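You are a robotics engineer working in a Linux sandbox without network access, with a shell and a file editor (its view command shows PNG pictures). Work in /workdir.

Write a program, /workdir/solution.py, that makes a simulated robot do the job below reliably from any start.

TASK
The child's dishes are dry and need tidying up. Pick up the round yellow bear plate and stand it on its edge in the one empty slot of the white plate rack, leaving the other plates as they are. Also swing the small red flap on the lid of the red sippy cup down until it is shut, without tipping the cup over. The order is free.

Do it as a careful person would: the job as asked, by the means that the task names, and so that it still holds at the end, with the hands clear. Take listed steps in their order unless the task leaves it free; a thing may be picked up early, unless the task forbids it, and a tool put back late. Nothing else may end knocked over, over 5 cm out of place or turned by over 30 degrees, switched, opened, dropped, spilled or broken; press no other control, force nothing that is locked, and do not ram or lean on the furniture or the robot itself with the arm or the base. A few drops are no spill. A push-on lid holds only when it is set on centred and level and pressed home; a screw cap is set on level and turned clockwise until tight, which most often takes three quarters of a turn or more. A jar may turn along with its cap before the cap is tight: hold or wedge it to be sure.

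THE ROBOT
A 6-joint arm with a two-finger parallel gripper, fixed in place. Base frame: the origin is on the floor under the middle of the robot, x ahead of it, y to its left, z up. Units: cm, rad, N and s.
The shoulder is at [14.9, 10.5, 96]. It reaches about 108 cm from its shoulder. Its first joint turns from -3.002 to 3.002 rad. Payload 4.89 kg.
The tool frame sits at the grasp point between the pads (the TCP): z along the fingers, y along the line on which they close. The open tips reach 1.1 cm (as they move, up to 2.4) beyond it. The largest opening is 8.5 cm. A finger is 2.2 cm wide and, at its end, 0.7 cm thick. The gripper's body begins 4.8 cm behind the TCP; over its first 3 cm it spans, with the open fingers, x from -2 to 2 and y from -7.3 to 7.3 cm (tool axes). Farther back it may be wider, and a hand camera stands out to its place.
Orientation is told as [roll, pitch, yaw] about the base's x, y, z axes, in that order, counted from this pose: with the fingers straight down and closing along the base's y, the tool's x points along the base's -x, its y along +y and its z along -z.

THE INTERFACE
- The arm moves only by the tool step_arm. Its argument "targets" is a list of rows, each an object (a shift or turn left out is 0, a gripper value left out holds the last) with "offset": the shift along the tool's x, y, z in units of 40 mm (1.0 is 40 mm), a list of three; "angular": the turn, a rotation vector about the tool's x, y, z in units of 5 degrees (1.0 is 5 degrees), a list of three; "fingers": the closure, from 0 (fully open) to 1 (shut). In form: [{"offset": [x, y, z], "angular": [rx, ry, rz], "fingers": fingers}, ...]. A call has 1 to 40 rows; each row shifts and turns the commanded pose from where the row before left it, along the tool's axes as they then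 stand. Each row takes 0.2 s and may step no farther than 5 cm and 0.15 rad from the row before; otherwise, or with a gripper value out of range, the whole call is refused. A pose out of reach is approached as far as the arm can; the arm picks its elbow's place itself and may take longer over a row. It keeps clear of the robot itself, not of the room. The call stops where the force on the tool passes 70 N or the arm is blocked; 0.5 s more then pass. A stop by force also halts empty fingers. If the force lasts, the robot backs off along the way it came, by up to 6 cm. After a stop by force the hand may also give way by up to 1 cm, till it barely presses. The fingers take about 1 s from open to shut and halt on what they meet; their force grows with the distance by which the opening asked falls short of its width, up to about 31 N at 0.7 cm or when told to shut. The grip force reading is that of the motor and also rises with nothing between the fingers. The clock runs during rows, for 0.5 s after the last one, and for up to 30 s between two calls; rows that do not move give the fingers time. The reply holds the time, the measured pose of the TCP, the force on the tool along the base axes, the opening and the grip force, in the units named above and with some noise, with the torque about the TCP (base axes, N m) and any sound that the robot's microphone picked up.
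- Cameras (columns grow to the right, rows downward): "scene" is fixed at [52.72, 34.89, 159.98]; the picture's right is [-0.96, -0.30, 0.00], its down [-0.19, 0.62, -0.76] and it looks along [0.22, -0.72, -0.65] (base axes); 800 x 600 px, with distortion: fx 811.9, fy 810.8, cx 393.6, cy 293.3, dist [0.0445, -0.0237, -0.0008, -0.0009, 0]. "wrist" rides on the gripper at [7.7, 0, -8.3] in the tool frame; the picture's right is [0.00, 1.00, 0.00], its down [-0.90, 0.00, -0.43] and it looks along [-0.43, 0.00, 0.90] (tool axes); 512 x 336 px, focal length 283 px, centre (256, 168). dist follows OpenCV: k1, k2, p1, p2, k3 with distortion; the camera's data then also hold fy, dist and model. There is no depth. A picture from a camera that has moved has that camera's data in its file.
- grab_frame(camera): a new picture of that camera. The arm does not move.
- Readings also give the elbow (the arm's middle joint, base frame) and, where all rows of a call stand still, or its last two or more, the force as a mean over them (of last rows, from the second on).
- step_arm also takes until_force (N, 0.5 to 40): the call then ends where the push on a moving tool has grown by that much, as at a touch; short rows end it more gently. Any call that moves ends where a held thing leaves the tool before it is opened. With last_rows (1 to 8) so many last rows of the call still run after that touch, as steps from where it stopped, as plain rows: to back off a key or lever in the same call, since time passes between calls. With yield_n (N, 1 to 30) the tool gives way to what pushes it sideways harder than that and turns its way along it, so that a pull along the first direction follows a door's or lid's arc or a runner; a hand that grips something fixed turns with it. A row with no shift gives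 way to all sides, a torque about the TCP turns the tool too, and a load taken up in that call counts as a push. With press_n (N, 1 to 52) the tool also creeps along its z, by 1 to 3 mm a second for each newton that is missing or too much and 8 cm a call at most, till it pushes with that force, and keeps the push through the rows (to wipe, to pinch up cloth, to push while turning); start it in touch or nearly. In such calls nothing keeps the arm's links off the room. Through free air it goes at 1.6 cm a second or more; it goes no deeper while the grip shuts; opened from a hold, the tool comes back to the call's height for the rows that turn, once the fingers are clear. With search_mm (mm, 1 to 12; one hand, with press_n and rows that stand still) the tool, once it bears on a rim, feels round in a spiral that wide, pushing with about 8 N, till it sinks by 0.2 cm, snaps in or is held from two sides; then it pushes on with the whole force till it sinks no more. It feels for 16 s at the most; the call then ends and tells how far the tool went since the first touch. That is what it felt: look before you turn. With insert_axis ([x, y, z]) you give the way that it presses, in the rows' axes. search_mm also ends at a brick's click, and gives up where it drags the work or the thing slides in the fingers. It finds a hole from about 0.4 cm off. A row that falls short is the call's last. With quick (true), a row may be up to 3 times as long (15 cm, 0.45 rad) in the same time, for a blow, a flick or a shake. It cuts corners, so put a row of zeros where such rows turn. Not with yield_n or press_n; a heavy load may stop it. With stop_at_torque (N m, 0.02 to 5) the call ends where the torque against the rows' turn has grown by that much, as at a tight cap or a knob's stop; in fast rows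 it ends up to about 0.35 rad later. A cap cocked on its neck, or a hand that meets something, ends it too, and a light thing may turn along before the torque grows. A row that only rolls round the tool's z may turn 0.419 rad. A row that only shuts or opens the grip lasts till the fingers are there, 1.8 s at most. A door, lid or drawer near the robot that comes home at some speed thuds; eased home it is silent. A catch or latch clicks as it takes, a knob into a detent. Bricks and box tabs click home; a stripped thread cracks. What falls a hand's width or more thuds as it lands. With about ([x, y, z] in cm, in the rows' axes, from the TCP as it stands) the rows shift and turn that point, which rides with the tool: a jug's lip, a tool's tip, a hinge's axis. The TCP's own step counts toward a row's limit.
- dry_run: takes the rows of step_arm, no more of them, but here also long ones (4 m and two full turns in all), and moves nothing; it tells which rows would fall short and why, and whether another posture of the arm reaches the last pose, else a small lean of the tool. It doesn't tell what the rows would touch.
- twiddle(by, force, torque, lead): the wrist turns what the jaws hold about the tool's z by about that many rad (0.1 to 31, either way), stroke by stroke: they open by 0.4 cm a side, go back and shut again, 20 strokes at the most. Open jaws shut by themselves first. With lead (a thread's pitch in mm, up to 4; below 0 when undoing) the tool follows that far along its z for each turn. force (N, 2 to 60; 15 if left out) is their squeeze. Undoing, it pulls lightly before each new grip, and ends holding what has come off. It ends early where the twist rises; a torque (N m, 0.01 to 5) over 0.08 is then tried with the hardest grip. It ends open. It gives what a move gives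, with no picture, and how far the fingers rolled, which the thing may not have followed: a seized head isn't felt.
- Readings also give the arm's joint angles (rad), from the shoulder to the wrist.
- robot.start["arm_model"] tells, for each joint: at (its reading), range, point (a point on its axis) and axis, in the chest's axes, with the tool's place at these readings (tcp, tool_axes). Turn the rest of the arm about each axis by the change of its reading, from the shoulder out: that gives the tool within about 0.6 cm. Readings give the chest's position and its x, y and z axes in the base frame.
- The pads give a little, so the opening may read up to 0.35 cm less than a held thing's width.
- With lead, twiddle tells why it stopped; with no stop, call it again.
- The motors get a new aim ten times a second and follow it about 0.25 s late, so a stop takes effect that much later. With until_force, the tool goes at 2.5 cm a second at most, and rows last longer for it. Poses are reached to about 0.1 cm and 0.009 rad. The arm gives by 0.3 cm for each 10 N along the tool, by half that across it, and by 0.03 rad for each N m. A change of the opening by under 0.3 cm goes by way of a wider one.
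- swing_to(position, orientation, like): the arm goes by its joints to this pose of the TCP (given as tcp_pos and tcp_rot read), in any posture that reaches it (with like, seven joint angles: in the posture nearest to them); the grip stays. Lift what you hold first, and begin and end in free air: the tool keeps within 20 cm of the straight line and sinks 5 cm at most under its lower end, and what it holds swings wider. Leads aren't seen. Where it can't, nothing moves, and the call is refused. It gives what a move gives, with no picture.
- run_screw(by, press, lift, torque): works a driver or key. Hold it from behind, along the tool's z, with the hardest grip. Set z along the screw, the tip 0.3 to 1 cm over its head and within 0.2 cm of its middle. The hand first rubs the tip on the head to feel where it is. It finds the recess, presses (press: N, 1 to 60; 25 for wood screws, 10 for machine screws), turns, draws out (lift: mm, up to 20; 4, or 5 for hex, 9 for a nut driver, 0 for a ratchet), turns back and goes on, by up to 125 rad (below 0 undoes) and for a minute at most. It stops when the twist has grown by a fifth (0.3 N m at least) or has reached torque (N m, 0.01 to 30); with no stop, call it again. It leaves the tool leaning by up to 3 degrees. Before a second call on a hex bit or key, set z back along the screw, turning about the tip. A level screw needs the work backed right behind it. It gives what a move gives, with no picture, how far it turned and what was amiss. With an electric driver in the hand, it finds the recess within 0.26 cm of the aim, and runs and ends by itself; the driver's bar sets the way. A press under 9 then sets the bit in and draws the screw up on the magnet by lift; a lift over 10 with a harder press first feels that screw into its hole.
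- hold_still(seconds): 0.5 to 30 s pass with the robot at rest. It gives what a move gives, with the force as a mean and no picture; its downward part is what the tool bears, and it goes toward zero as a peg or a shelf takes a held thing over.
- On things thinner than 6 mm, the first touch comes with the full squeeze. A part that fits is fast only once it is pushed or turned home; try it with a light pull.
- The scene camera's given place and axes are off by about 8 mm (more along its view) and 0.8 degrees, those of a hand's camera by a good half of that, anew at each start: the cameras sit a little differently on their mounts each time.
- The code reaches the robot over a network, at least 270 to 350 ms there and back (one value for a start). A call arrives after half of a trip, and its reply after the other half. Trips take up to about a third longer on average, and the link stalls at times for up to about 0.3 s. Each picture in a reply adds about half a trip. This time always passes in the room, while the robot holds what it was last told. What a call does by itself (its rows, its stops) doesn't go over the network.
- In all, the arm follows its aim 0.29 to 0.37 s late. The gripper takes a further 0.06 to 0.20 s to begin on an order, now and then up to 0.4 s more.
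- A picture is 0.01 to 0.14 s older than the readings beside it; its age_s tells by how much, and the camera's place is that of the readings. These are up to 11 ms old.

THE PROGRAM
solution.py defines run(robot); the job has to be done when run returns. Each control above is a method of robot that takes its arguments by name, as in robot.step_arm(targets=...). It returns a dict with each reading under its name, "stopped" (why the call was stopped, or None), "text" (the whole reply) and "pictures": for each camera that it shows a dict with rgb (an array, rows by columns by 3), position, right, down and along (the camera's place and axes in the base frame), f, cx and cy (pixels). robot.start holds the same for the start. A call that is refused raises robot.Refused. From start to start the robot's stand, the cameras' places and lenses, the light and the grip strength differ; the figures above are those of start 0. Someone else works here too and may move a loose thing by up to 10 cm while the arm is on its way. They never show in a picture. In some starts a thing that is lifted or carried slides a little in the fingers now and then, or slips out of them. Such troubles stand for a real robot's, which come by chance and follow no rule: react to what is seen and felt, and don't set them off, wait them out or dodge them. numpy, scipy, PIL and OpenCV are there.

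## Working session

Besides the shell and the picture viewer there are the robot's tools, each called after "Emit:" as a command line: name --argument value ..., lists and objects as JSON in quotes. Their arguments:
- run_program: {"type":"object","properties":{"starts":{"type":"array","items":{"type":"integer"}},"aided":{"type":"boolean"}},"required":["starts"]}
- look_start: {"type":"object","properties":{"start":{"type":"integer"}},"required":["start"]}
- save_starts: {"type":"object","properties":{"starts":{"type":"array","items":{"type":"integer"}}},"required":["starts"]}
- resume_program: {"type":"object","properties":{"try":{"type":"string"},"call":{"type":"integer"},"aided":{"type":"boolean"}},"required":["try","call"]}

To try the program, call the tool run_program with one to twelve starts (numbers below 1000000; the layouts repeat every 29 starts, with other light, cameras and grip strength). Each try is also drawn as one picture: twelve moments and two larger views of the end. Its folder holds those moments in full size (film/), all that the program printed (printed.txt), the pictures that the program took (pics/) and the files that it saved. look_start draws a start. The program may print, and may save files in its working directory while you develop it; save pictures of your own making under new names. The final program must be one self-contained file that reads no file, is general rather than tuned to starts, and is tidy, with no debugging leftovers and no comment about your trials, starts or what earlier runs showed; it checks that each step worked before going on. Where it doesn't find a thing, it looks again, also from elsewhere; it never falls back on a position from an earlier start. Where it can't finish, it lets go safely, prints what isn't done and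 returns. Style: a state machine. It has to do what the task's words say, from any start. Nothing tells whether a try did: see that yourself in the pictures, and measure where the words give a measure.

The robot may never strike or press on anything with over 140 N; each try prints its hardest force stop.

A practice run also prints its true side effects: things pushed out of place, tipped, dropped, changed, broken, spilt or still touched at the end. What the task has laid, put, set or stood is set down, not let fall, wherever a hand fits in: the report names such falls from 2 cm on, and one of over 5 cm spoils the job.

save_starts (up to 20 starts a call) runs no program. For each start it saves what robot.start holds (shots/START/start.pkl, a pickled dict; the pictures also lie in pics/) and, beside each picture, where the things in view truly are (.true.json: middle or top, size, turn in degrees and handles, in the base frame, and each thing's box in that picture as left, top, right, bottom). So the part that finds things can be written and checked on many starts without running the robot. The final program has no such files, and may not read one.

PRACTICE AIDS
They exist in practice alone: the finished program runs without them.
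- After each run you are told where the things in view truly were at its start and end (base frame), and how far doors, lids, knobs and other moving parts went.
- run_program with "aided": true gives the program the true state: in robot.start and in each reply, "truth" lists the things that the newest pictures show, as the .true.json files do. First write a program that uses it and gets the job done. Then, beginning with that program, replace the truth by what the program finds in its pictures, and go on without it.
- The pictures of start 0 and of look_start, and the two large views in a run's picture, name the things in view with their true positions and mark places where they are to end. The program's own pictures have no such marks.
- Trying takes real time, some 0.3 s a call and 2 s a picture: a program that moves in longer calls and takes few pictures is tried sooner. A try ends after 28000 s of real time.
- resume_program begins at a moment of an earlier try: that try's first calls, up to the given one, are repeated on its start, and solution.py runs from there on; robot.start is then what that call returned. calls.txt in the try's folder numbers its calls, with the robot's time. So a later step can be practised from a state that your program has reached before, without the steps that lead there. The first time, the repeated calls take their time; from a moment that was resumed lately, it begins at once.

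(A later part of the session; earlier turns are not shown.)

```bash
cd /workdir && cat src/a_base.py src/e_arm.py src/z_dev.py
```

```text
"""Stand the yellow bear plate in the rack's empty slot and shut the sippy cup's flap.

Lengths are in cm, forces in N, and angles in degrees unless a name says otherwise.
"""
from collections import Counter
from dataclasses import dataclass, replace
from enum import Enum, auto
from itertools import product

import cv2
import numpy as np
from scipy.interpolate import CubicSpline
from scipy.ndimage import gaussian_filter1d, map_coordinates
from scipy.optimize import least_squares
from scipy.spatial import ConvexHull, cKDTree
from scipy.spatial.transform import Rotation

X, Y, Z = np.eye(3)

# The robot. What belongs to the hand is given in the tool's axes.
SHOULDER = np.array([14.9, 10.5, 96.0])
ARM_REACH = 108.0
REACH_POINTING_DOWN = 72.0
FINGERS_DOWN = np.diag([-1.0, 1.0, -1.0])
FULL_OPENING = 8.5
FINGER_TIP = 2.35
FINGER_WIDTH = 2.2
CAMERA_PLACE = np.array([7.7, 0.0, -8.3])
CAMERA_AXES = np.array([[0.0, 1.0, 0.0], [-0.903, 0.0, -0.429], [-0.429, 0.0, 0.903]]).T
HAND_BALLS = np.array([  # x, y, z, radius
    (0, -1.5, 1, 1.3), (0, 1.5, 1, 1.3), (0, -2.5, -2.3, 2), (0, 2.5, -2.3, 2), (0, -4.2, -6.3, 2), (0, 4.2, -6.3, 2),
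    (0, 0, -9, 3.8), (0, 0, -14, 3.8), (0, 0, -19, 4.5), (0, 0, -24, 6), (-3.8, 0, -10, 2), (7.4, 0, -9.7, 2.4)])

# The plate: a flat floor with a straight wall that rises to the rim.
PLATE_RADIUS = 9.43
PLATE_FOOT_RADIUS = 7.3
PLATE_DEPTH = 2.1
PLATE_WALL_SLOPE = 42.0

# The rack: M-shaped wires; half of one as (sideways, height over the counter).
WIRE_SHAPE = [(0, 8.4), (1.2, 8.6), (2.1, 9.2), (2.65, 10.2), (2.85, 11.5), (2.9, 13), (3.2, 14.3),
              (4.3, 14.85), (5.2, 14.5), (6.2, 13.7), (7.0, 12.4), (7.4, 11), (7.5, 9)]
WIRE_PITCH = 4.3
WIRE_WIDTH = 0.55
RACK_SLOTS = 5
SEAT_HEIGHT = 11.1  # of the middle of a plate that stands in a slot
RISE_OVER_SLOT = 14.5  # from there, to be clear of the wires
RISE_IN_SLOT = 2.0  # from there, to be clear of the rack's frame
ROOM_TO_TURN = 19.5  # from the slot's middle sideways, for a plate to turn clear of the others

# The cup, from the middle of the grey disc on its lid, with x the way in which the flap shuts.
CUP_HEIGHT = 9.9
CUP_RADIUS = 4.4
CUP_HANDLE_REACH = 7.0
CUP_HANDLE_SHAPE = [(5.4, 2.2), (6.0, 2.5), (6.5, 3.0), (6.6, 4.0), (6.6, 5.0)]  # outward, downward
LID_DISC_RADIUS = 3.35
FLAP_HINGE = np.array([0.76, 0.0, 0.67])
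FLAP_BOXES = [((-0.27, 2.08), (-1.3, 1.3), (0.0, 0.35)), ((2.08, 2.6), (-0.7, 0.7), (0.0, 0.08))]
FLAP_SHUT_ANGLE = 8.0

# The grip on the plate's wall.
GRIP_OPENING = 3.2
TIP_ON_GROUND = 0.45  # height of the lower pad's edge when its finger touches the ground
MAX_SLIDE = 0.7  # in the fingers, beyond which a plate is taken anew while its edge is still down
CARRY_TILT = 90.0 - PLATE_WALL_SLOPE  # of the plate when the fingers point straight down

MAX_VISITS = 6  # of any one state
VIEW_SHIFTS = np.array([(0, 0, 0), (-1, 1, 0), (-1, -3, 2), (-3, 3, 0), (-3, -2, 3), (0, 0, 4)])  # one for each visit


# ---------------------------------------------------------------- geometry

def unit(vector):
    return np.asarray(vector, float) / np.linalg.norm(vector)


def turn(axis, degrees):
    return Rotation.from_rotvec(unit(axis) * np.radians(degrees)).as_matrix()


def heading(degrees):
    return turn(Z, degrees) @ X


def bearing(vector):
    return np.degrees(np.arctan2(vector[1], vector[0]))


def angle_between(a, b):
    return np.degrees(np.arccos(np.clip(unit(a) @ unit(b), -1, 1)))


def plane_axes(normal):
    first = unit(np.cross(normal, np.eye(3)[np.argmin(np.abs(normal))]))
    return first, np.cross(normal, first)


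def circle(centre, normal, radius, count):
    first, second = plane_axes(normal)
    angles = np.linspace(0, 2 * np.pi, count, endpoint=False)[:, None]
    return centre + radius * (np.cos(angles) * first + np.sin(angles) * second)


def ease(share, begin=0.0, end=1.0):
    """How far a move has come that starts and stops gently between two shares of the time."""
    return (1 - np.cos(np.pi * np.clip((share - begin) / (end - begin), 0, 1))) / 2


def moments(count):
    return np.linspace(0, 1, count + 1)[1:]


def within_reach(point):
    return np.linalg.norm(point - SHOULDER) < ARM_REACH + 10


@dataclass
class Pose:
    at: np.ndarray
    axes: np.ndarray

    def shifted(self, shift):
        return Pose(self.at + shift, self.axes)

    def turned(self, rotation, about):
        return Pose(about + rotation @ (self.at - about), rotation @ self.axes)

    def backed_off(self, distance):
        return self.shifted(-distance * self.axes[:, 2])

    def rotation_to(self, other):
        return Rotation.from_matrix(self.axes.T @ other.axes).as_rotvec()

    def distance_to(self, other):
        """How far the hand has to move, its turning included."""
        return np.linalg.norm(other.at - self.at) + 20 * np.linalg.norm(self.rotation_to(other))

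    def toward(self, other, share):
        return Pose(self.at + share * (other.at - self.at),
                    self.axes @ Rotation.from_rotvec(share * self.rotation_to(other)).as_matrix())

    def gently_to(self, other):
        return [self.toward(other, ease(t)) for t in moments(2 + int(self.distance_to(other) / 2))]


# ---------------------------------------------------------------- pictures

def grey_gain(picture):
    """The gain for each colour that makes a picture's bright greys neutral."""
    pixels = np.float32(picture['rgb'][::3, ::3]).reshape(-1, 3)
    gain = np.ones(3, np.float32)
    for tolerance in (0.3, 0.15, 0.08):
        scaled = pixels * gain
        top = scaled.max(1)
        grey = (pixels.max(1) < 248) & (top > 110) & (top - scaled.min(1) < tolerance * top)
        if grey.sum() > 200:
            gain = np.median(pixels[grey].mean(1, keepdims=True) / pixels[grey], axis=0)
    return gain


class View:
    """A picture as maps of colour, with its camera.

    `mount` is the camera's error on its mount: a shift and a rotation vector in its own axes.
    """

    def __init__(self, picture, gain, mount):
        self.mount = mount
        self.given_origin = np.array(picture['position'], float)
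        axes = np.column_stack([picture['right'], picture['down'], picture['along']])
        self.given_axes = Rotation.from_matrix(axes).as_matrix()
        self.focal = np.array([picture['f'], picture.get('fy', picture['f'])])
        self.centre = np.array([picture['cx'], picture['cy']])
        rgb = np.float32(picture['rgb'])
        if picture.get('dist') is not None:
            lens = np.vstack([np.column_stack([np.diag(self.focal), self.centre]), Z])
            rgb = cv2.undistort(rgb, lens, np.array(picture['dist'], float))
        headroom = np.clip((255 - rgb.max(2, keepdims=True)) / 12, 0, 1)
        rgb = cv2.GaussianBlur(rgb * (1 + headroom * (gain - 1)), (0, 0), 0.7)
        red, green, blue = cv2.split(rgb)
        self.size = np.array(red.shape[::-1])
        self.light = rgb.max(2) + 15
        self.pale = rgb.min(2) + 15
        self.yellow = (green - blue - 0.75 * np.maximum(red - green, 0)) / self.light
        self.orange = np.minimum(red - green, green - blue) / self.light
        self.red = (red - green - np.abs(green - blue)) / self.light
        self.mint = np.clip(np.minimum(green - (red + blue) / 2, green - red) / self.light / 0.04, 0, 1)
        self.warm = np.clip(np.minimum(red - blue, 3 * (green - blue)) / self.light, 0, 0.5)

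    def pose(self, mount=None):
        mount = self.mount if mount is None else mount
        return (self.given_origin + self.given_axes @ mount[:3],
                self.given_axes @ Rotation.from_rotvec(mount[3:]).as_matrix())

    def project(self, points, mount=None):
        origin, axes = self.pose(mount)
        local = (points - origin) @ axes
        return local[..., :2] / np.maximum(local[..., 2:], 1e-3) * self.focal + self.centre

    def pixels_per_cm(self, points):
        origin, axes = self.pose()
        return self.focal[0] / np.maximum((points - origin) @ axes[:, 2], 1e-3)

    def apart(self, point, other):
        """How far two points lie from each other across the line of sight."""
        return np.linalg.norm(self.project(point) - self.project(other)) / self.pixels_per_cm(point)

    def at_depth(self, pixel, depth):
        origin, axes = self.pose()
        return origin + np.multiply.outer(depth, axes @ np.append((pixel - self.centre) / self.focal, 1))

    def at_height(self, pixel, height):
        origin = self.pose()[0]
        ray = self.at_depth(pixel, 1.0) - origin
        return origin + np.multiply.outer((height - origin[2]) / min(ray[2], -1e-3), ray)

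    def shows(self, pixels):
        return np.all((pixels >= 0) & (pixels <= self.size - 1), axis=-1)


def sample(image, pixels):
    return map_coordinates(image, [pixels[..., 1], pixels[..., 0]], order=1, cval=0.0)


def blobs(mask, min_area):
    """Each patch of a mask, as its middle and the mask of its pixels."""
    count, labels, stats, middles = cv2.connectedComponentsWithStats(np.uint8(mask))
    return [(middles[i], labels == i) for i in range(1, count) if stats[i, cv2.CC_STAT_AREA] >= min_area]


def fit_curve(views, curve, detect, start, prior, reaches, fit_mount=False):
    """Move a model curve onto the lines that the pictures show.

    curve(values) gives the curve's points, detect(view, points, lines) scores each pixel on the
    lines that cross the curve, prior holds how far each value may be off, and reaches how far
    to search in each round. Returns the values, the mount and the share of the curve seen.
    """
    count = len(start)
    values = np.r_[start, views[0].mount] if fit_mount else np.array(start, float)
    expected = np.r_[start, np.zeros(6)][:len(values)]
    spread = np.r_[prior, [0.35] * 3, [0.008] * 3][:len(values)]

    def drawn(view, values):
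        return view.project(curve(values[:count]), values[count:] if fit_mount else None)

    def misses(values):
        return np.concatenate([np.sum((drawn(view, values)[seen] - found) * across, axis=1)
                               for view, seen, found, across in matches])

    for reach in reaches:
        matches = []
        for view in views:
            points, pixels = curve(values[:count]), drawn(view, values)
            along = np.gradient(pixels, axis=0)
            across = along[:, ::-1] * [1, -1] / (np.linalg.norm(along, axis=1, keepdims=True) + 1e-9)
            span = np.clip(reach * np.median(view.pixels_per_cm(points)), 2.0, 60.0)
            steps = np.arange(-np.ceil(span) - 10, np.ceil(span) + 10.1, 0.5)
            score = detect(view, points, pixels[:, None] + steps[:, None] * across[:, None])
            score = np.where(np.abs(steps) <= span, score * (1 - 0.5 * (steps / span) ** 2), 0)
            best = score.argmax(1)
            seen = (score.max(1) > 0) & view.shows(pixels)
            matches.append((view, seen, (pixels + steps[best, None] * across)[seen], across[seen]))
        if sum(match[1].sum() for match in matches) < 12:
            return values[:count], views[0].mount, 0.0

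        def cost(values):
            miss = misses(values) / max(1.0, span / 6)
            return np.r_[np.sign(miss) * np.sqrt(np.log1p(miss ** 2)), 1.5 * (values - expected) / spread]

        values = least_squares(cost, values, x_scale=spread, max_nfev=15).x
    share = np.sum(np.abs(misses(values)) < 1.5) / (len(views) * len(points))
    return values[:count], values[count:] if fit_mount else views[0].mount, share


# ---------------------------------------------------------------- moving

class Hindered(Exception):
    """A move that should have been free did not arrive."""


class Arm:
    def __init__(self, robot):
        self.robot = robot
        self.read(robot.start)

    def read(self, reply):
        self.pose = Pose(np.array(reply['tcp_pos'], float),
                         Rotation.from_euler('xyz', reply['tcp_rot']).as_matrix() @ FINGERS_DOWN)
        self.opening = reply['width']
        self.stopped = bool(reply.get('stopped'))

    def rows(self, path, step, swing):
        """Rows that lead through the path, each within `step` cm and `swing` rad."""
        rows, pose = [], self.pose
        for goal in path:
            shift, rotation = goal.at - pose.at, pose.rotation_to(goal)
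            count = max(1, int(np.ceil(max(np.linalg.norm(shift) / step, np.linalg.norm(rotation) / swing))))
            rows += [{'offset': (shift @ pose.toward(goal, i / count).axes / count / 4).tolist(),
                      'angular': (np.degrees(rotation) / count / 5).tolist()} for i in range(count)]
            pose = goal
        return rows

    def can_follow(self, path, spare=0.0):
        """Whether the arm reaches each pose of the path with so much of its length to spare."""
        path = [pose.shifted(spare * unit(pose.at - SHOULDER)) for pose in path]
        return 'would fall short' not in self.robot.dry_run(targets=self.rows(path, 100.0, 3.2))['text']

    def follow(self, path, step=4.0, opening=None, touch=None):
        """Follow a path, with `touch` (N) only till that force is met. True if the hand got to its end."""
        rows = self.rows(path, step, 0.148)
        if opening is not None:
            rows[0]['fingers'] = 1 - opening / FULL_OPENING
        options = {'until_force': touch} if touch else {}
        for first in range(0, len(rows), 40):
            self.read(self.robot.step_arm(targets=rows[first:first + 40], **options))
            if self.stopped:
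                return False
        return np.linalg.norm(self.pose.at - path[-1].at) < 1.0

    def go(self, path, **options):
        if not self.follow(path, **options):
            raise Hindered('the hand did not get through')

    def set_fingers(self, opening):
        self.read(self.robot.step_arm(targets=[{'fingers': 1 - opening / FULL_OPENING}]))

    @property
    def pinches_wall(self):
        return 0.12 < self.opening < 1.0


def camera_pose(eye, target, down):
    """The hand's pose from which its camera, at `eye`, looks at `target` with `down` low in the picture."""
    along = unit(target - eye)
    down = unit(down - along * (along @ down))
    axes = Rotation.from_matrix(np.column_stack([np.cross(down, along), down, along]) @ CAMERA_AXES.T).as_matrix()
    return Pose(eye - axes @ CAMERA_PLACE, axes)


def obstacle_points(things):
    """A searchable cloud of points on the robot's own foot and on those of the things that have been found."""
    return cKDTree(np.vstack([np.zeros(3)] + [thing.outline() for thing in things if thing]))


def hand_clearance(obstacles, path):
    balls = np.array([pose.at + HAND_BALLS[:, :3] @ pose.axes.T for pose in path])
    return (obstacles.query(balls)[0] - HAND_BALLS[:, 3]).min()


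def wall_axes(inward, normal, side):
    """The hand's axes for pinching the wall where `inward` leads to the plate's middle.

    `side` is 1 for the camera on the hand's right and -1 for its left.
    """
    along = turn(np.cross(normal, inward), PLATE_WALL_SLOPE) @ inward
    across = side * np.cross(inward, normal)
    return np.column_stack([across, np.cross(along, across), along])


def carry_axes(yaw, tilt, side):
    """The hand's axes for holding the plate by its top, its face tilted toward the bearing `yaw`."""
    return turn(Z, yaw) @ turn(Y, tilt) @ wall_axes(X, Z, side)


def placing(pose, plate, target):
    """The hand's pose that takes the plate, as it is held at `pose`, to the target."""
    rotation = Rotation.align_vectors([target.normal], [plate.normal])[0].as_matrix()
    return pose.turned(rotation, plate.centre).shifted(target.centre - plate.centre)


def rocking(pose, plate, goal, ground):
    """Go toward the goal at the height that keeps the plate's lowest edge just over the ground.

    A plate held level would pry itself out of the fingers; this way its far edge can rest.
    """
    path = []
    for share in moments(20):
        turned = pose.toward(goal, share)
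        moved = plate.carried(pose, turned)
        gap = 0.05 + 0.45 * min(1, moved.tilt / CARRY_TILT) ** 2
        path.append(turned.shifted((ground + gap - moved.bottom) * Z))
    return path


@dataclass
class Grasp:
    """A way to take the plate by its wall and bring it upright to the rack."""
    plate: Plate
    inward: np.ndarray
    side: int
    sidestep: float  # how far the plate goes to the left while it is tipped up
    rise: float      # how far above its seat the plate is turned

    def pose(self, radius, height, opening=GRIP_OPENING):
        """The hand with its lower pad's edge at this radius and this height over the plate's underside."""
        axes = wall_axes(self.inward, self.plate.normal, self.side)
        edge = self.plate.centre - radius * self.inward + (height - PLATE_DEPTH) * self.plate.normal
        return Pose(edge - FINGER_TIP * axes[:, 2] - self.side * opening / 2 * axes[:, 1], axes)

    def beside(self, height):
        return self.pose(PLATE_RADIUS + 1.8, TIP_ON_GROUND + height)

    def around(self, height=0.15, opening=GRIP_OPENING):
        return self.pose(PLATE_FOOT_RADIUS - 0.4, TIP_ON_GROUND + height, opening)

    def hover(self):
        return self.beside(15.0).shifted(-5 * self.inward)

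    def tipping(self, pose, plate):
        """From the grip on: tip the plate up on its far edge, drawing it in if it lies far out."""
        axes = carry_axes(bearing(self.inward), max(CARRY_TILT, self.plate.tilt), self.side)
        outward = (pose.at - SHOULDER) * [1, 1, 0]
        draw = max(0, np.linalg.norm(outward) - REACH_POINTING_DOWN) * unit(outward)
        aside = self.sidestep * np.cross(Z, unit(outward))
        return rocking(pose, plate, Pose(pose.at - draw + aside, axes), plate.bottom)

    def lifting(self, pose, plate, slot):
        """From there: lift it beside the rack, turning it to face the way the other plates do."""
        final_yaw, tilt = slot.yaw - 180 * self.side, max(CARRY_TILT, self.plate.tilt)
        yaw = final_yaw + self.side * ((self.side * (bearing(self.inward) - final_yaw) + 90) % 360 - 90)
        step_up = max(0, slot.origin[2] - plate.bottom) * Z
        path = pose.gently_to(pose.shifted(step_up)) if step_up[2] > 1 else []
        start, in_hand = plate.centre + step_up, (plate.centre - pose.at) @ pose.axes
        way = slot.upright_plate(self.rise, np.sign(slot.local(start)[1]) * ROOM_TO_TURN).centre - start
        for t in moments(40):
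            over, up, turned = ease(t, 0.1, 0.5), ease(t, 0, 0.4), ease(t, 0.15, 1)
            axes = carry_axes(yaw + turned * (final_yaw - yaw), tilt + turned * (90 - tilt), self.side)
            path.append(Pose(start + way * [over, over, up] - axes @ in_hand, axes))
        return path


def ranked_grasps(plate, slot, obstacles):
    """The grasps that keep clear of the obstacles, best first, each with the main poses of its way."""
    lies_near = np.linalg.norm(np.abs(slot.local(plate.centre)) - [0, ROOM_TO_TURN, PLATE_DEPTH]) < 22
    rises = (6, 10, RISE_OVER_SLOT) if lies_near else (RISE_OVER_SLOT, RISE_OVER_SLOT + 5)
    crowding = max(0, 0.8 - plate.clearance(obstacles.data))  # allowed for where the plate lies close to something
    ranked = []
    for yaw, side, sidestep, rise in product(range(-78, 79, 6), (1, -1), (0, -2, 2, -4.5, 4.5, -7.5, 7.5), rises):
        inward = unit(np.cross(heading(yaw + 90), plate.normal) + 1e-6 * heading(yaw))
        grasp = Grasp(plate, inward, side, sidestep, rise)
        coming = [grasp.hover(), grasp.beside(8), grasp.beside(3), grasp.beside(0), grasp.around()]
        if inward[2] > 0.05 or hand_clearance(obstacles, coming) < 0.3:
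            continue
        grip = grasp.around(opening=0.5)
        tipping = grasp.tipping(grip, plate)
        going = tipping[1::2] + grasp.lifting(tipping[-1], plate.carried(grip, tipping[-1]), slot)[::-2][::-1]
        held = [plate.carried(grip, pose) for pose in going]
        clearance = min(hand_clearance(obstacles, coming + going),
                        crowding + min(moved.clearance(obstacles.data) for moved in held))
        if clearance > 0:
            effort = 0.012 * abs(bearing(grip.axes[:, 2])) + 6 * inward[2] + 0.3 * abs(sidestep) + 0.1 * rise
            risk = np.interp(clearance, [0, 0.6, 1.5], [4, 0.9, 0])
            seating = [placing(going[-1], held[-1], slot.upright_plate(height)) for height in (RISE_OVER_SLOT, 0)]
            ranked.append((effort + risk, grasp, coming + going[3:] + seating))
    ranked.sort(key=lambda entry: entry[0])
    return [entry[1:] for entry in ranked]


# ================= development wrapper (never part of the final file)
import pickle as _pk, time as _tm, traceback as _tb
np.set_printoptions(precision=2, suppress=True, linewidth=200)
class _Spy:
    def __init__(s, r):
        s.r = r; s.start = r.start; s.Refused = r.Refused; s.log = []; s.f = open('moves.txt', 'w', buffering=1); s.state = ''; s.T = {}
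    def __getattr__(s, name):
        def call(**kw):
            rep = getattr(s.r, name)(**kw); s.log.append((s.state, rep))
            if name == 'step_arm':
                print('  ', len(s.log), len(kw['targets']), kw.get('until_force', ''), rep['tcp_pos'], 'F', rep['contact_force'], 'w', rep['width'], 't', rep['time_s'], (rep['stopped'] or '')[:60], rep.get('heard', ''), 'REACH' if 'reach' in rep['text'] else '', file=s.f)
            elif name == 'dry_run': print('  ', len(s.log), 'dry', rep['text'][:90], file=s.f)
            else:
                print('  ', len(s.log), 'pic', kw, file=s.f)
                for t in rep.get('truth', []):
                    n = t['name']
                    if n in ('yellow bear plate', 'sippy cup flap', 'front plate rack slot', 'sippy cup lid'):
                        pos = np.array(t.get('centre', t.get('top')))
                        if n not in s.T or abs(pos - s.T[n]).max() > .15: print('      TRUTH', n, pos, t.get('yaw'), t.get('tilt'), t.get('now'), file=s.f)
                        s.T[n] = pos
            return rep
        return call
def _wrap(name):
    f = getattr(Job, name)
    def g(self):
        spy = self.robot; spy.state = name; print(name.upper(), file=spy.f); t = _tm.process_time()
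        out = f(self)
        p = self.plate and (self.held_plate() if self.grip_pose else self.plate)
        print('   ->', out and out.name, 'cpu %.1f' % (_tm.process_time() - t), 'plate', p and (p.centre - p.normal, p.normal, round(p.share, 2)), 'slot', self.slot and (self.slot.origin, round(self.slot.yaw, 1), round(self.slot.share, 2)),
              'cup', self.cup and (self.cup.top, self.cup.handles, round(self.cup.share, 2)), 'flap', self.flap and np.array([self.flap.yaw, self.flap.angle]),
              'grasp', self.grasp and (round(bearing(self.grasp.inward)), self.grasp.side, self.grasp.sidestep, self.grasp.rise), file=spy.f)
        return out
    setattr(Job, name, g)
for _s in State: _wrap(_s.name.lower())
_M = []
def _note(name, pick):
    f = globals()[name]
    def g(*a, **k):
        out = f(*a, **k); _M.append((_S[0].state if _S else '', len(_S[0].log) if _S else 0, name, pick(out, a))); return out
    globals()[name] = g
_S = []
_pl = lambda p: p and (p.centre.copy(), p.normal.copy(), p.share)
_note('find_plate', lambda o, a: _pl(o)); _note('fit_plate', lambda o, a: _pl(o) + (a[1].centre.copy(),))
_note('find_slot', lambda o, a: o and (o.origin, o.yaw, o.share)); _note('fit_slot_closely', lambda o, a: (o[0].origin, o[0].yaw, o[0].share))
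_note('find_cup', lambda o, a: o and (o.top, o.share)); _note('fit_cup', lambda o, a: (o.top, o.share, a[1].top))
_note('fit_flap', lambda o, a: o and (o.hinge, o.yaw, o.angle))
_note('fit_curve', lambda o, a: (o[0], o[2]) if a[2].__name__ == 'pale_line' else None)
def run(robot):
    spy = _Spy(robot); job = Job(spy); _S.append(spy)
    try:
        if 'prepare' in globals(): prepare(job)
        job.run()
    finally: _pk.dump(spy.log, open('log.pkl', 'wb')); _pk.dump(_M, open('notes.pkl', 'wb'))
```

```bash
cd /workdir && cat src/b_plate.py src/c_rack.py src/d_cup.py; cat sm.py; cat tmp/depth.py; cat x3.py; cat tmp/t.py
```

```text
# ---------------------------------------------------------------- seeing the plate

@dataclass
class Plate:
    centre: np.ndarray  # of the rim's circle
    normal: np.ndarray  # out of the plate's face
    share: float = 0.0  # of the rim that was seen

    @property
    def tilt(self):
        return angle_between(self.normal, Z)

    @property
    def bottom(self):
        return self.outline()[:, 2].min()

    def outline(self):
        return np.vstack([circle(self.centre, self.normal, PLATE_RADIUS, 36),
                          circle(self.centre - PLATE_DEPTH * self.normal, self.normal, PLATE_FOOT_RADIUS, 36)])

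    def clearance(self, points):
        """How far the nearest of these points lies outside the plate."""
        height = (points - self.centre) @ self.normal
        past_rim = np.linalg.norm(np.cross(points - self.centre, self.normal), axis=1) - PLATE_RADIUS
        slope = np.radians(PLATE_WALL_SLOPE)
        past_wall = past_rim * np.sin(slope) - height * np.cos(slope)
        return np.max([height, -PLATE_DEPTH - height, past_rim, past_wall], axis=0).min()

    def carried(self, old, new):
        """The plate after the hand that holds it went from one pose to another."""
        rotation = new.axes @ old.axes.T
        return Plate(new.at + rotation @ (self.centre - old.at), rotation @ self.normal, self.share)


def best_seen(things, least_share):
    return max((thing for thing in things if thing and thing.share > least_share),
               key=lambda thing: thing.share, default=None)


def rim_edge(view, points, lines):
    """Score where yellow ends, going outward."""
    middle = view.project(points.mean(0))
    outward = np.sign(np.sum((lines[:, -1] - lines[:, 0]) * (lines[:, 0] + lines[:, -1] - 2 * middle), axis=1))
    yellow = sample(view.yellow, lines)
    before, after = np.roll(yellow, 7, axis=1), np.roll(yellow, -7, axis=1)
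    inner = np.where(outward[:, None] > 0, before, after)
    outer = np.where(outward[:, None] > 0, after, before)
    light = sample(view.light, lines)
    fall = -outward[:, None] * gaussian_filter1d(np.maximum(yellow, 0) * light, 2, axis=1, order=1)
    is_edge = (inner > 0.05) & (outer < 0.6 * inner) & view.shows(lines)
    return np.where(is_edge, np.maximum(fall, 0), 0)


def fit_plate(views, guess, reach=1.5, lean=0.3):
    """Refine a guess of the plate; `lean` (rad) is how far its normal may be off."""
    first, second = plane_axes(guess.normal)
    rim = circle(np.zeros(3), guess.normal, PLATE_RADIUS, 120)

    def tipped(values):
        return Rotation.from_rotvec(values[3] * first + values[4] * second).as_matrix()

    values, _, share = fit_curve(views, lambda v: v[:3] + rim @ tipped(v).T, rim_edge,
                                 np.r_[guess.centre, 0, 0], [3 * reach] * 3 + [lean] * 2,
                                 [reach, reach / 2, 0.4, 0.25])
    return Plate(values[:3], tipped(values) @ guess.normal, share)


def find_bears(view):
    """Orange patches on yellow, each as its middle and its radius in pixels."""
    bears = []
    for threshold in (0.28, 0.22, 0.16):
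        orange = cv2.morphologyEx(np.uint8(view.orange > threshold), cv2.MORPH_CLOSE, np.ones((5, 5)))
        for middle, patch in blobs(orange, 100):
            radius = np.sqrt(patch.sum() / np.pi)
            if any(np.linalg.norm(middle - other) < size and radius < 1.3 * size for other, size in bears):
                continue
            gap = cv2.distanceTransform(np.uint8(~patch), cv2.DIST_L2, 3)
            around = (gap > 0.3 * radius) & (gap < 0.7 * radius)
            if around.any() and np.mean((view.yellow[around] > 0.05) & (view.orange[around] < threshold)) > 0.6:
                bears.append((middle, radius))
    return bears


def guess_plates(view, bear, normals):
    """The likeliest plates about a bear, among those that face one of these ways."""
    middle, radius = bear
    yellow = np.clip(view.yellow, 0, 0.12)
    places = view.at_depth(middle, view.focal[0] / radius * np.geomspace(1.5, 4.5, 45))
    guesses = []
    for normal in normals:
        if normal @ unit(view.pose()[0] - places[0]) > 0.2:
            centres = places + 0.8 * PLATE_DEPTH * normal
            inside, outside = (sample(yellow, view.project(centres[:, None] + circle(0, normal, size, 40)))
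                               for size in (PLATE_RADIUS - 1, PLATE_RADIUS + 1))
            contrast = (inside - outside).mean(1)
            guesses.append((contrast.max(), Plate(centres[contrast.argmax()], normal)))
    guesses.sort(key=lambda guess: -guess[0])
    return [plate for contrast, plate in guesses[:6] if contrast > 0.03 and within_reach(plate.centre)]


def find_plate(views, any_tilt=True):
    """Find a bear with a round yellow rim about it: lying level or, failing that, at any tilt."""
    bears = [(view, bear) for view in views for bear in find_bears(view)]
    plates = [fit_plate(views, guess, 2.0, 0.01) for view, bear in bears for guess in guess_plates(view, bear, [Z])]
    if any_tilt and not best_seen(plates, 0.85):
        normals = [turn(Z, way) @ turn(Y, tilt) @ Z for tilt in range(10, 91, 16) for way in range(0, 360, 15)]
        plates += [fit_plate(views, guess, 2.0) for view, bear in bears for guess in guess_plates(view, bear, normals)]
    return best_seen(plates, 0.55)


# ---------------------------------------------------------------- seeing the rack

@dataclass
class Slot:
    origin: np.ndarray  # on the counter, under the middle of the slot
    yaw: float          # of the way across the slot, from its front wire to its back wire
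    share: float = 0.0  # of the wires that was seen
    measured: bool = False  # closely, from several sides

    def place(self, local):
        return self.origin + np.asarray(local, float) @ turn(Z, self.yaw).T

    def local(self, place):
        return (place - self.origin) @ turn(Z, self.yaw)

    def upright_plate(self, rise, aside=0.0):
        """A plate in the slot's plane, so far above and beside its seat, with more room behind it than before."""
        return Plate(self.place([-PLATE_DEPTH / 2 - 0.2, aside, SEAT_HEIGHT + rise]), -heading(self.yaw))

    def outline(self):
        """Points on the rack, taken to hold a plate in every slot behind this one."""
        corners = [(x, y, 2.5) for x in np.arange(-4, RACK_SLOTS * WIRE_PITCH, 1.5) for y in (-8.5, 8.5)]
        plates = [circle(np.array([slot * WIRE_PITCH - 1.2, 0, SEAT_HEIGHT]), X, PLATE_RADIUS + 0.4, 36)
                  for slot in range(1, RACK_SLOTS + 1)]
        return self.place(np.vstack(slot_wires(30) + plates + [corners]))


def slot_wires(count=60):
    """The front and the back wire of a slot, in the slot's own axes."""
    half = np.array(WIRE_SHAPE, float)
    knots = np.vstack([half[:0:-1] * [-1, 1], half])
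    run = np.r_[0, np.cumsum(np.linalg.norm(np.diff(knots, axis=0), axis=1))]
    wire = CubicSpline(run, knots)(np.linspace(0, run[-1], count))
    return [np.column_stack([np.full(count, side * WIRE_PITCH / 2), wire[::side]]) for side in (-1, 1)]


def wire_ridge(view, points, lines):
    """Score where a pale wire crosses the warm colour of a plate."""
    warm = sample(view.warm, lines)
    slope = gaussian_filter1d(warm, 1.5, axis=1, order=1)
    half = int(round(np.median(view.pixels_per_cm(points)) * WIRE_WIDTH))
    edges = np.minimum(-np.roll(slope, half, axis=1), np.roll(slope, -half, axis=1))
    flanks = np.minimum(np.roll(warm, half + 4, axis=1), np.roll(warm, -half - 4, axis=1))
    return np.where(flanks - warm > 0.06, np.maximum(edges, 0), 0)


def pale_line(view, points, lines):
    """Score where a pale wire crosses anything darker."""
    slope = gaussian_filter1d(np.log(sample(view.pale, lines) + 1), 1.5, axis=1, order=1)
    half = int(round(np.median(view.pixels_per_cm(points)) * WIRE_WIDTH))
    return np.maximum(np.minimum(np.roll(slope, half, axis=1), -np.roll(slope, -half, axis=1)) - 0.005, 0)


def fit_slot(views, guess, fit_mount=False):
    """Refine a guess of the slot. Returns it with the camera's mount."""
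    wires = np.vstack(slot_wires())
    values, mount, share = fit_curve(views, lambda v: v[:3] + wires @ turn(Z, v[3]).T, wire_ridge,
                                     np.r_[guess.origin, guess.yaw], [3, 3, 2, 10], [1.4, 0.7, 0.4, 0.25], fit_mount)
    return Slot(values[:3], values[3], share), mount


def fit_slot_closely(views, guess):
    """Fit the slot and the camera's mount together, setting out from several places about the guess."""
    shifts = [0 * Z, 1.5 * Z, -1.5 * Z, 3 * Z, -3 * Z, 1.5 * Y, -1.5 * Y]
    fits = [fit_slot(views, replace(guess, origin=guess.origin + shift), fit_mount=True) for shift in shifts]
    return max(fits, key=lambda fit: fit[0].share)


def shows_front_wire(view, slot):
    """Whether the slot's front wire is seen where it was measured."""
    wire = slot.place(slot_wires()[0])
    shift, _, share = fit_curve([view], lambda v: wire + v, pale_line, np.zeros(3), [0.5, 0.5, 0.05], [0.4, 0.25])
    return share > 0.4 and np.linalg.norm(shift) < 0.6


def find_slot(view, counter):
    """Find two neighbouring wires with no plate between them, on a counter of about this height."""
    thin = cv2.morphologyEx(view.warm, cv2.MORPH_BLACKHAT, cv2.getStructuringElement(cv2.MORPH_ELLIPSE, (13, 13)))
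    thin = np.clip(thin - 0.05, 0, 0.15)
    rows, columns = np.nonzero(thin[::2, ::2] > 0.08)
    if not len(rows):
        return None
    thin = cv2.GaussianBlur(thin, (0, 0), 1.2)
    dip = np.array([WIRE_PITCH / 2, *WIRE_SHAPE[0]])
    wires = np.vstack(slot_wires(25)) - dip
    guesses = []
    for height in counter + np.array([-2.0, 0.0, 2.0]):
        dips = np.array([view.at_height(pixel, height + dip[2]) for pixel in 2 * np.column_stack([columns, rows])])
        for yaw in range(-48, 49, 8):
            score = sample(thin, view.project(dips[:, None] + wires @ turn(Z, yaw).T)).mean(1)
            guesses.append((score.max(), Slot(dips[score.argmax()] - turn(Z, yaw) @ dip, yaw)))
    guesses.sort(key=lambda guess: -guess[0])
    return best_seen([fit_slot([view], guess)[0] for _, guess in guesses[:4] if within_reach(guess.origin)], 0.45)


# ---------------------------------------------------------------- seeing the cup

@dataclass
class Cup:
    top: np.ndarray       # the middle of the lid's disc
    handles: float = 0.0  # the bearing of one handle; the other is opposite
    share: float = 0.0    # of the disc's edge that was seen

    def outline(self):
        depths = np.arange(0.5, CUP_HEIGHT, 0.75)
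        body = [circle(self.top - depth * Z, Z, CUP_RADIUS, 32) for depth in depths]
        handles = [self.top - depth * Z + side * reach * heading(self.handles)
                   for depth in depths[2:-2] for side in (-1, 1) for reach in (CUP_RADIUS + 1.3, CUP_HANDLE_REACH)]
        return np.vstack(body + handles + [circle(self.top + 2.8 * Z, Z, 1.5, 8)])


@dataclass
class Flap:
    hinge: np.ndarray
    yaw: float    # of the way in which it shuts
    angle: float  # 0 when shut


def dark_line(view, points, lines):
    """Score a thin dark line, as runs round the lid's disc."""
    shade = np.log(sample(view.light, lines) + 1)
    return np.maximum(gaussian_filter1d(shade, 2.5, axis=1, order=2) - 0.001, 0)


def fit_cup(views, guess, rise=2.0):
    """Refine a guess of the cup; `rise` is how far its height may be off."""
    edge = circle(np.zeros(3), Z, LID_DISC_RADIUS, 60)
    top, _, share = fit_curve(views, lambda v: v + edge, dark_line, guess.top, [2, 2, rise], [0.5, 0.3, 0.2])
    return Cup(top, guess.handles, share)


def guess_cups(view, grounds):
    """Red patches on a grey disc within a mint ring, as cups that stand at these heights; the likeliest first."""
    steps = np.arange(-3, 3.01, 0.3)
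    shifts = np.stack(np.meshgrid(steps, steps, [0.0]), axis=-1).reshape(-1, 3)
    guesses = []
    for middle, patch in blobs(view.red > 0.35, 15):
        for place in view.at_height(middle, grounds + CUP_HEIGHT + 1):
            if within_reach(place) and 0.5 < patch.sum() / view.pixels_per_cm(place) ** 2 < 12:
                tops = place - Z + shifts
                ring, disc = (sample(view.mint, view.project(tops[:, None] + circle(0, Z, radius, 24))).mean(1)
                              for radius in (LID_DISC_RADIUS + 0.5, LID_DISC_RADIUS - 0.5))
                guesses.append(((ring - disc).max(), Cup(tops[(ring - disc).argmax()])))
    guesses.sort(key=lambda guess: -guess[0])
    return [cup for contrast, cup in guesses[:4] if contrast > 0.3]


def find_cup(views, grounds):
    """The cup as it best fits these views or, where they are too coarse for a fit, the likeliest guess."""
    guesses = [guess for view in views for guess in guess_cups(view, grounds)]
    if not guesses:
        return None
    cup = best_seen([fit_cup(views, guess) for guess in guesses], 0.6) or guesses[0]
    bows = np.array([(side * reach, 0, -depth) for side in (-1, 1) for reach, depth in CUP_HANDLE_SHAPE])
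    cup.handles = max(range(0, 180, 4), key=lambda yaw: sum(
        sample(view.mint, view.project(cup.top + bows @ turn(Z, yaw).T)).sum() for view in views))
    return cup


def flap_outline(view, flap, pixels):
    """How much the flap covers each of these pixels."""
    axes = turn(Z, flap.yaw) @ turn(Y, -flap.angle)
    depth = np.full(len(pixels), -np.inf)
    for box in FLAP_BOXES:
        corners = np.stack(np.meshgrid(*box), axis=-1).reshape(-1, 3)
        hull = ConvexHull(view.project(flap.hinge + corners @ axes.T)).equations
        depth = np.maximum(depth, -(pixels @ hull[:, :2].T + hull[:, 2]).max(1))
    return 0.5 + 0.5 * np.tanh(depth)


def fit_flap(views, cup):
    """Find how the flap stands by matching its outline to the red on the lid; None if it doesn't match."""
    patches = []
    for view in views:
        room = np.vstack([circle(cup.top, Z, LID_DISC_RADIUS + 0.3, 16), circle(cup.top + 3.3 * Z, Z, 2.2, 8)])
        mask = np.zeros(view.red.shape, np.uint8)
        cv2.fillConvexPoly(mask, cv2.convexHull(np.int32(view.project(room))), 1)
        rows, columns = np.nonzero(mask[::2, ::2])
        patches.append((view, 2.0 * np.column_stack([columns, rows]),
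                        np.clip((view.red[::2, ::2][rows, columns] - 0.28) / 0.15, 0, 1)))

    def flap_at(values):
        return Flap(cup.top + turn(Z, values[0]) @ FLAP_HINGE + values[2:], values[0], values[1])

    def misses(values):
        flap = flap_at(values)
        return np.concatenate([flap_outline(view, flap, pixels) - red for view, pixels, red in patches]
                              + [values[2:] / 0.05])

    starts = [np.array([yaw, angle, 0, 0, 0.]) for yaw in range(0, 360, 20) for angle in range(0, 121, 20)]
    starts.sort(key=lambda values: np.sum(misses(values) ** 2))
    best = min((least_squares(misses, start, x_scale=[10, 10, 0.1, 0.1, 0.1], max_nfev=20)
                for start in starts[:3]), key=lambda fit: fit.cost)
    red_area = sum(red.sum() for _, _, red in patches)
    return flap_at(best.x) if 2 * best.cost < 0.4 * red_area else None
import sys,glob,re,pickle,numpy as np
np.set_printoptions(precision=2,suppress=True,linewidth=200)
for d in sorted(glob.glob(f'runs/{sys.argv[1]}_start*'),key=lambda d:int(d.split('start')[1])):
    try: L=pickle.load(open(d+'/log.pkl','rb'))
    except Exception as e: print(d,'no log'); continue
    st=[l.strip() for l in open(d+'/moves.txt') if re.match(r'^[A-Z_]+$',l.strip())]
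    nominal='SURVEY MEASURE_SLOT PLAN_GRASP APPROACH GRIP TIP_UP LIFT ENTER SEAT RELEASE CHECK_PLATE CHECK_FLAP SHUT_FLAP CHECK_FLAP FINISH'.split()
    w=[r['width'] for s,r in L if s in('lift','enter','hold_over_slot','seat') and 'width' in r]
    seat=[r['tcp_pos'][2] for s,r in L if s=='seat' and 'tcp_pos' in r]
    g=[r['tcp_pos'][2] for s,r in L if s=='grip' and 'tcp_pos' in r]
    F=max(np.linalg.norm(r['contact_force']) for s,r in L if 'contact_force' in r)
    pl=[t for s,r in L for t in r.get('truth',[]) if t['name']=='yellow bear plate']
    gr=re.findall(r"grasp (\(.*\))",open(d+'/moves.txt').read())
    rel=[];pose=None
    from scipy.spatial.transform import Rotation
    for s,r in L:
        if 'tcp_pos' in r: pose=(np.array(r['tcp_pos']),Rotation.from_euler('xyz',r['tcp_rot']).as_matrix()@np.diag([-1.,1,-1]))
        if s in('grip','tip_up','lift','enter','hold_over_slot','seat') and 'wrist' in r.get('pictures',{}):
            t=[t for t in r.get('truth',[]) if t['name']=='yellow bear plate']
            rel.append(round(float(((np.array(t[0]['centre'])-pose[0])@pose[1])[2]),1) if t else None)
    print(d[5:],'ok' if st==nominal else ' '.join(st),'rel',rel,'seat',seat[-1:],'Fmax %.0f'%F,'tilt',pl[-1]['tilt'] if pl else None,gr[-1:] , [r['heard'] for s,r in L if r.get('heard') and s!='shut_flap'])
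import pickle,glob,sys,numpy as np,collections
from scipy.spatial.transform import Rotation
np.set_printoptions(precision=2,suppress=True,linewidth=170)
rows=[]
for d in [d for r in sys.argv[1:] for d in sorted(glob.glob(f'runs/{r}_start*'))]:
    M=pickle.load(open(d+'/notes.pkl','rb')); L=pickle.load(open(d+'/log.pkl','rb'))
    G=collections.defaultdict(list)
    for st,n,name,v in M:
        if name=='fit_plate' and st in('grip','tip_up','lift','regrip'): G[st,n].append(v)
    out=[]
    for (st,n),V in G.items():
        b=max(V,key=lambda v:v[2]); r=[r for s,r in L[:n] if 'tcp_pos' in r][-1]
        at=np.array(r['tcp_pos']); R=Rotation.from_euler('xyz',r['tcp_rot']).as_matrix()@np.diag([-1.,1,-1])
        t=[t for t in L[n-1][1].get('truth',[]) if t['name']=='yellow bear plate']
        v=(b[0]-at)@R[:,2]; tr=(np.array(t[0]['centre'])-at)@R[:,2] if t else np.nan
        out.append('%s %.1f/%.1f'%(st[0],v,tr)); rows.append((st,v,tr,b[2]))
    print(d[5:],' '.join(out))
for st in('grip','tip_up','lift','regrip'):
    e=np.array([(v-t,s_) for s,v,t,s_ in rows if s==st and t==t])
    if len(e): print(st,'vision-truth %.2f sd %.2f min %.2f max %.2f; least share %.2f'%(e[:,0].mean(),e[:,0].std(),e[:,0].min(),e[:,0].max(),e[:,1].min()))

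import os
def prepare(job):
    g = globals(); f = job.robot.f
    print(os.getcwd(), job.robot.start['tcp_pos'], file=f)
    test = TESTS[os.getcwd().split('start')[-1]] if 'start' in os.getcwd() else TESTS['any']
    print('TEST', test, file=f)
    if test[0] == 'slide':
        tip = job.tip_up
        def tip_up():
            g['MAX_SLIDE'] = -1 if job.visits[State.TIP_UP] == 1 else 0.45
            return tip()
        job.tip_up = tip_up
    if test[0] == 'wire':
        orig = shows_front_wire; n = [0]
        def fake(view, slot):
            n[0] += 1
            return n[0] > 2 and orig(view, slot)
        g['shows_front_wire'] = fake
    if test[0] == 'move':
        tip = job.tip_up
        def tip_up():
            out = tip()
            if job.visits[State.TIP_UP] == 1:
                job.arm.follow([job.arm.pose.shifted(1.0 * Z), job.arm.pose.shifted(np.array([min(test[1], 0), test[2], 1.0]))], step=1.0)
                job.grasp.plate.centre[:2] += test[1:3]
                return State.PUT_BACK
            return out
        job.tip_up = tip_up
    if test[0] == 'drop':
        lift = job.lift
        def lift2():
            if job.visits[State.LIFT] > 1: return lift()
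            path = job.grasp.lifting(job.arm.pose, job.held_plate(), job.slot); job.way_back = path[::-1]
            job.arm.follow(path[:test[1]])
            job.arm.set_fingers(1.5); job.arm.set_fingers(0.0)
            return State.WITHDRAW
        job.lift = lift2
TESTS = {'68': ('move', 3, 7), '69': ('move', 3, 6), '70': ('move', -7, 0), '71': ('move', 0, 4)}
```

```bash
cd /workdir && for r in 026 027 028 029 030 031 032; do python sm.py $r 2>/dev/null | cut -c1-260; done; grep -n "def regrip" -A32 runs/018_start46/solution.py
```

```text
026_start61  rel [] seat [] Fmax 2 tilt 86 [] ['thud']
027_start66  rel [] seat [] Fmax 4 tilt None [] []
028_start66  rel [] seat [] Fmax 3 tilt None [] []
runs/029_start100 no log
runs/029_start101 no log
runs/029_start102 no log
runs/029_start103 no log
runs/029_start104 no log
runs/029_start105 no log
030_start68 SURVEY MEASURE_SLOT PLAN_GRASP APPROACH GRIP TIP_UP PUT_BACK WITHDRAW SURVEY MEASURE_SLOT PLAN_GRASP SURVEY MEASURE_SLOT PLAN_GRASP SURVEY MEASURE_SLOT PLAN_GRASP SURVEY MEASURE_SLOT PLAN_GRASP SURVEY MEASURE_SLOT PLAN_GRASP WITHDRAW CHECK_FLAP SHU
030_start69 SURVEY MEASURE_SLOT PLAN_GRASP APPROACH GRIP TIP_UP PUT_BACK WITHDRAW SURVEY MEASURE_SLOT PLAN_GRASP APPROACH GRIP TIP_UP LIFT ENTER SEAT RELEASE CHECK_PLATE CHECK_FLAP SHUT_FLAP CHECK_FLAP FINISH rel [8.1, 8.0, 8.1, 7.9, 8.6, None] seat [109.03] F
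030_start70 SURVEY MEASURE_SLOT PLAN_GRASP APPROACH GRIP TIP_UP PUT_BACK WITHDRAW SURVEY MEASURE_SLOT PLAN_GRASP APPROACH GRIP TIP_UP LIFT ENTER SEAT RELEASE CHECK_PLATE CHECK_FLAP SHUT_FLAP CHECK_FLAP FINISH rel [8.0, 7.9, 7.9, 7.8, 8.0, None] seat [108.64] F
030_start71 SURVEY MEASURE_SLOT PLAN_GRASP APPROACH GRIP TIP_UP PUT_BACK WITHDRAW SURVEY MEASURE_SLOT PLAN_GRASP APPROACH GRIP TIP_UP LIFT ENTER SEAT RELEASE CHECK_PLATE CHECK_FLAP SHUT_FLAP CHECK_FLAP FINISH rel [8.1, 8.0, 7.9, 7.8, 8.0, None] seat [108.59] F
runs/031_start1000 no log
runs/031_start1001 no log
runs/031_start1002 no log
runs/031_start1003 no log
runs/031_start1004 no log
runs/031_start1005 no log
runs/031_start1006 no log
runs/031_start1007 no log
runs/031_start1008 no log
runs/031_start1009 no log
runs/031_start1010 no log
runs/031_start1011 no log
032_start200 ok rel [7.9, 7.9, 7.9, None] seat [108.81] Fmax 6 tilt 86 ['(0, 1, 2, 6)'] []
032_start201 ok rel [7.8, 7.7, 8.0, None] seat [108.43] Fmax 7 tilt 85 ['(-6, 1, 0, 6)'] []
032_start202 ok rel [8.0, 7.9, 8.1, None] seat [108.81] Fmax 4 tilt 83 ['(-12, 1, 0, 6)'] []
032_start203 ok rel [7.9, 7.8, 8.1, None] seat [108.62] Fmax 8 tilt 85 ['(-6, 1, 0, 6)'] []
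032_start204 ok rel [7.9, 7.8, 8.5, None] seat [109.29] Fmax 6 tilt 86 ['(-6, 1, 0, 6)'] []
032_start205 ok rel [8.0, 7.9, 8.1, None] seat [108.86] Fmax 4 tilt 84 ['(-12, 1, 0, 6)'] []
032_start206 ok rel [7.9, 7.8, 9.4, None] seat [109.86] Fmax 8 tilt 82 ['(-6, 1, 0, 6)'] []
032_start207 ok rel [8.0, 7.9, 8.3, None] seat [108.77] Fmax 7 tilt 84 ['(-6, 1, 0, 6)'] []
032_start208 ok rel [7.7, 7.7, 7.8, None] seat [108.34] Fmax 4 tilt 84 ['(0, 1, 2, 6)'] []
032_start209 SURVEY MEASURE_SLOT PLAN_GRASP APPROACH GRIP TIP_UP LIFT WITHDRAW SURVEY MEASURE_SLOT PLAN_GRASP APPROACH GRIP TIP_UP LIFT ENTER SEAT RELEASE CHECK_PLATE CHECK_FLAP SHUT_FLAP CHECK_FLAP FINISH rel [8.2, 8.1, 7.9, 7.9, 8.4, None] seat [108.94] Fmax
032_start210 ok rel [7.8, 7.8, 8.0, None] seat [108.6] Fmax 6 tilt 85 ['(-6, 1, 0, 6)'] []
032_start1011 ok rel [7.9, 7.9, 8.7, None] seat [109.01] Fmax 5 tilt 85 ['(-6, 1, 0, 6)'] []
972:    def regrip(self):
973-        """Rest the plate on its edge, loosen the fingers and slide them as far over the wall as they go."""
974-        arm = self.arm
975-        if not self.carry(arm.pose.gently_to(self.holding_at(self.grasp.stand + 0.8 * Z))):
976-            return State.WITHDRAW
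977-        if arm.follow([arm.pose.shifted(-2.5 * Z)], step=0.15, touch=3) or not self.holding:
978-            return State.PUT_BACK if self.holding else State.WITHDRAW
979-        self.measure_held()
980-        plate = self.held_plate()
981-        deeper = Pose(arm.pose.at, wall_axes(-Z, plate.normal, self.grasp.side))
982-        deeper = deeper.backed_off(bite(deeper, plate) - FULL_BITE)
983-        arm.set_fingers(1.0)
984-        arm.follow([deeper], step=0.2, touch=3)
985-        arm.set_fingers(0.0)
986-        self.plate, self.grip_pose = plate, arm.pose
987-        if not self.holding:
988-            return State.WITHDRAW
989-        return State.LIFT if self.measure_held() else State.PUT_BACK
990-
991-    def lift(self):
992-        """Lift the plate into the slot's plane; take it back for a new grip if it has slid too far."""
993-        path = self.grasp.lifting(self.arm.pose, self.held_plate(), self.slot)
994-        if not self.carry(path):
995-            return State.WITHDRAW
996-        if self.measure_held() and bite(self.arm.pose, self.plate) > SAFE_BITE:
997-            return State.BRING
998-        return State.REGRIP if self.carry(path[::-1][:-3]) else State.WITHDRAW
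999-
1000-    def bring(self):
1001-        """Bring the plate over the slot, and see that the rack has not been moved."""
1002-        if not self.carry(self.arm.pose.gently_to(self.holding_at(self.slot.rim_centre(RISE_OVER_SLOT)))):
1003-            return State.WITHDRAW
1004-        if shows_front_wire(self.look(), self.slot):
```

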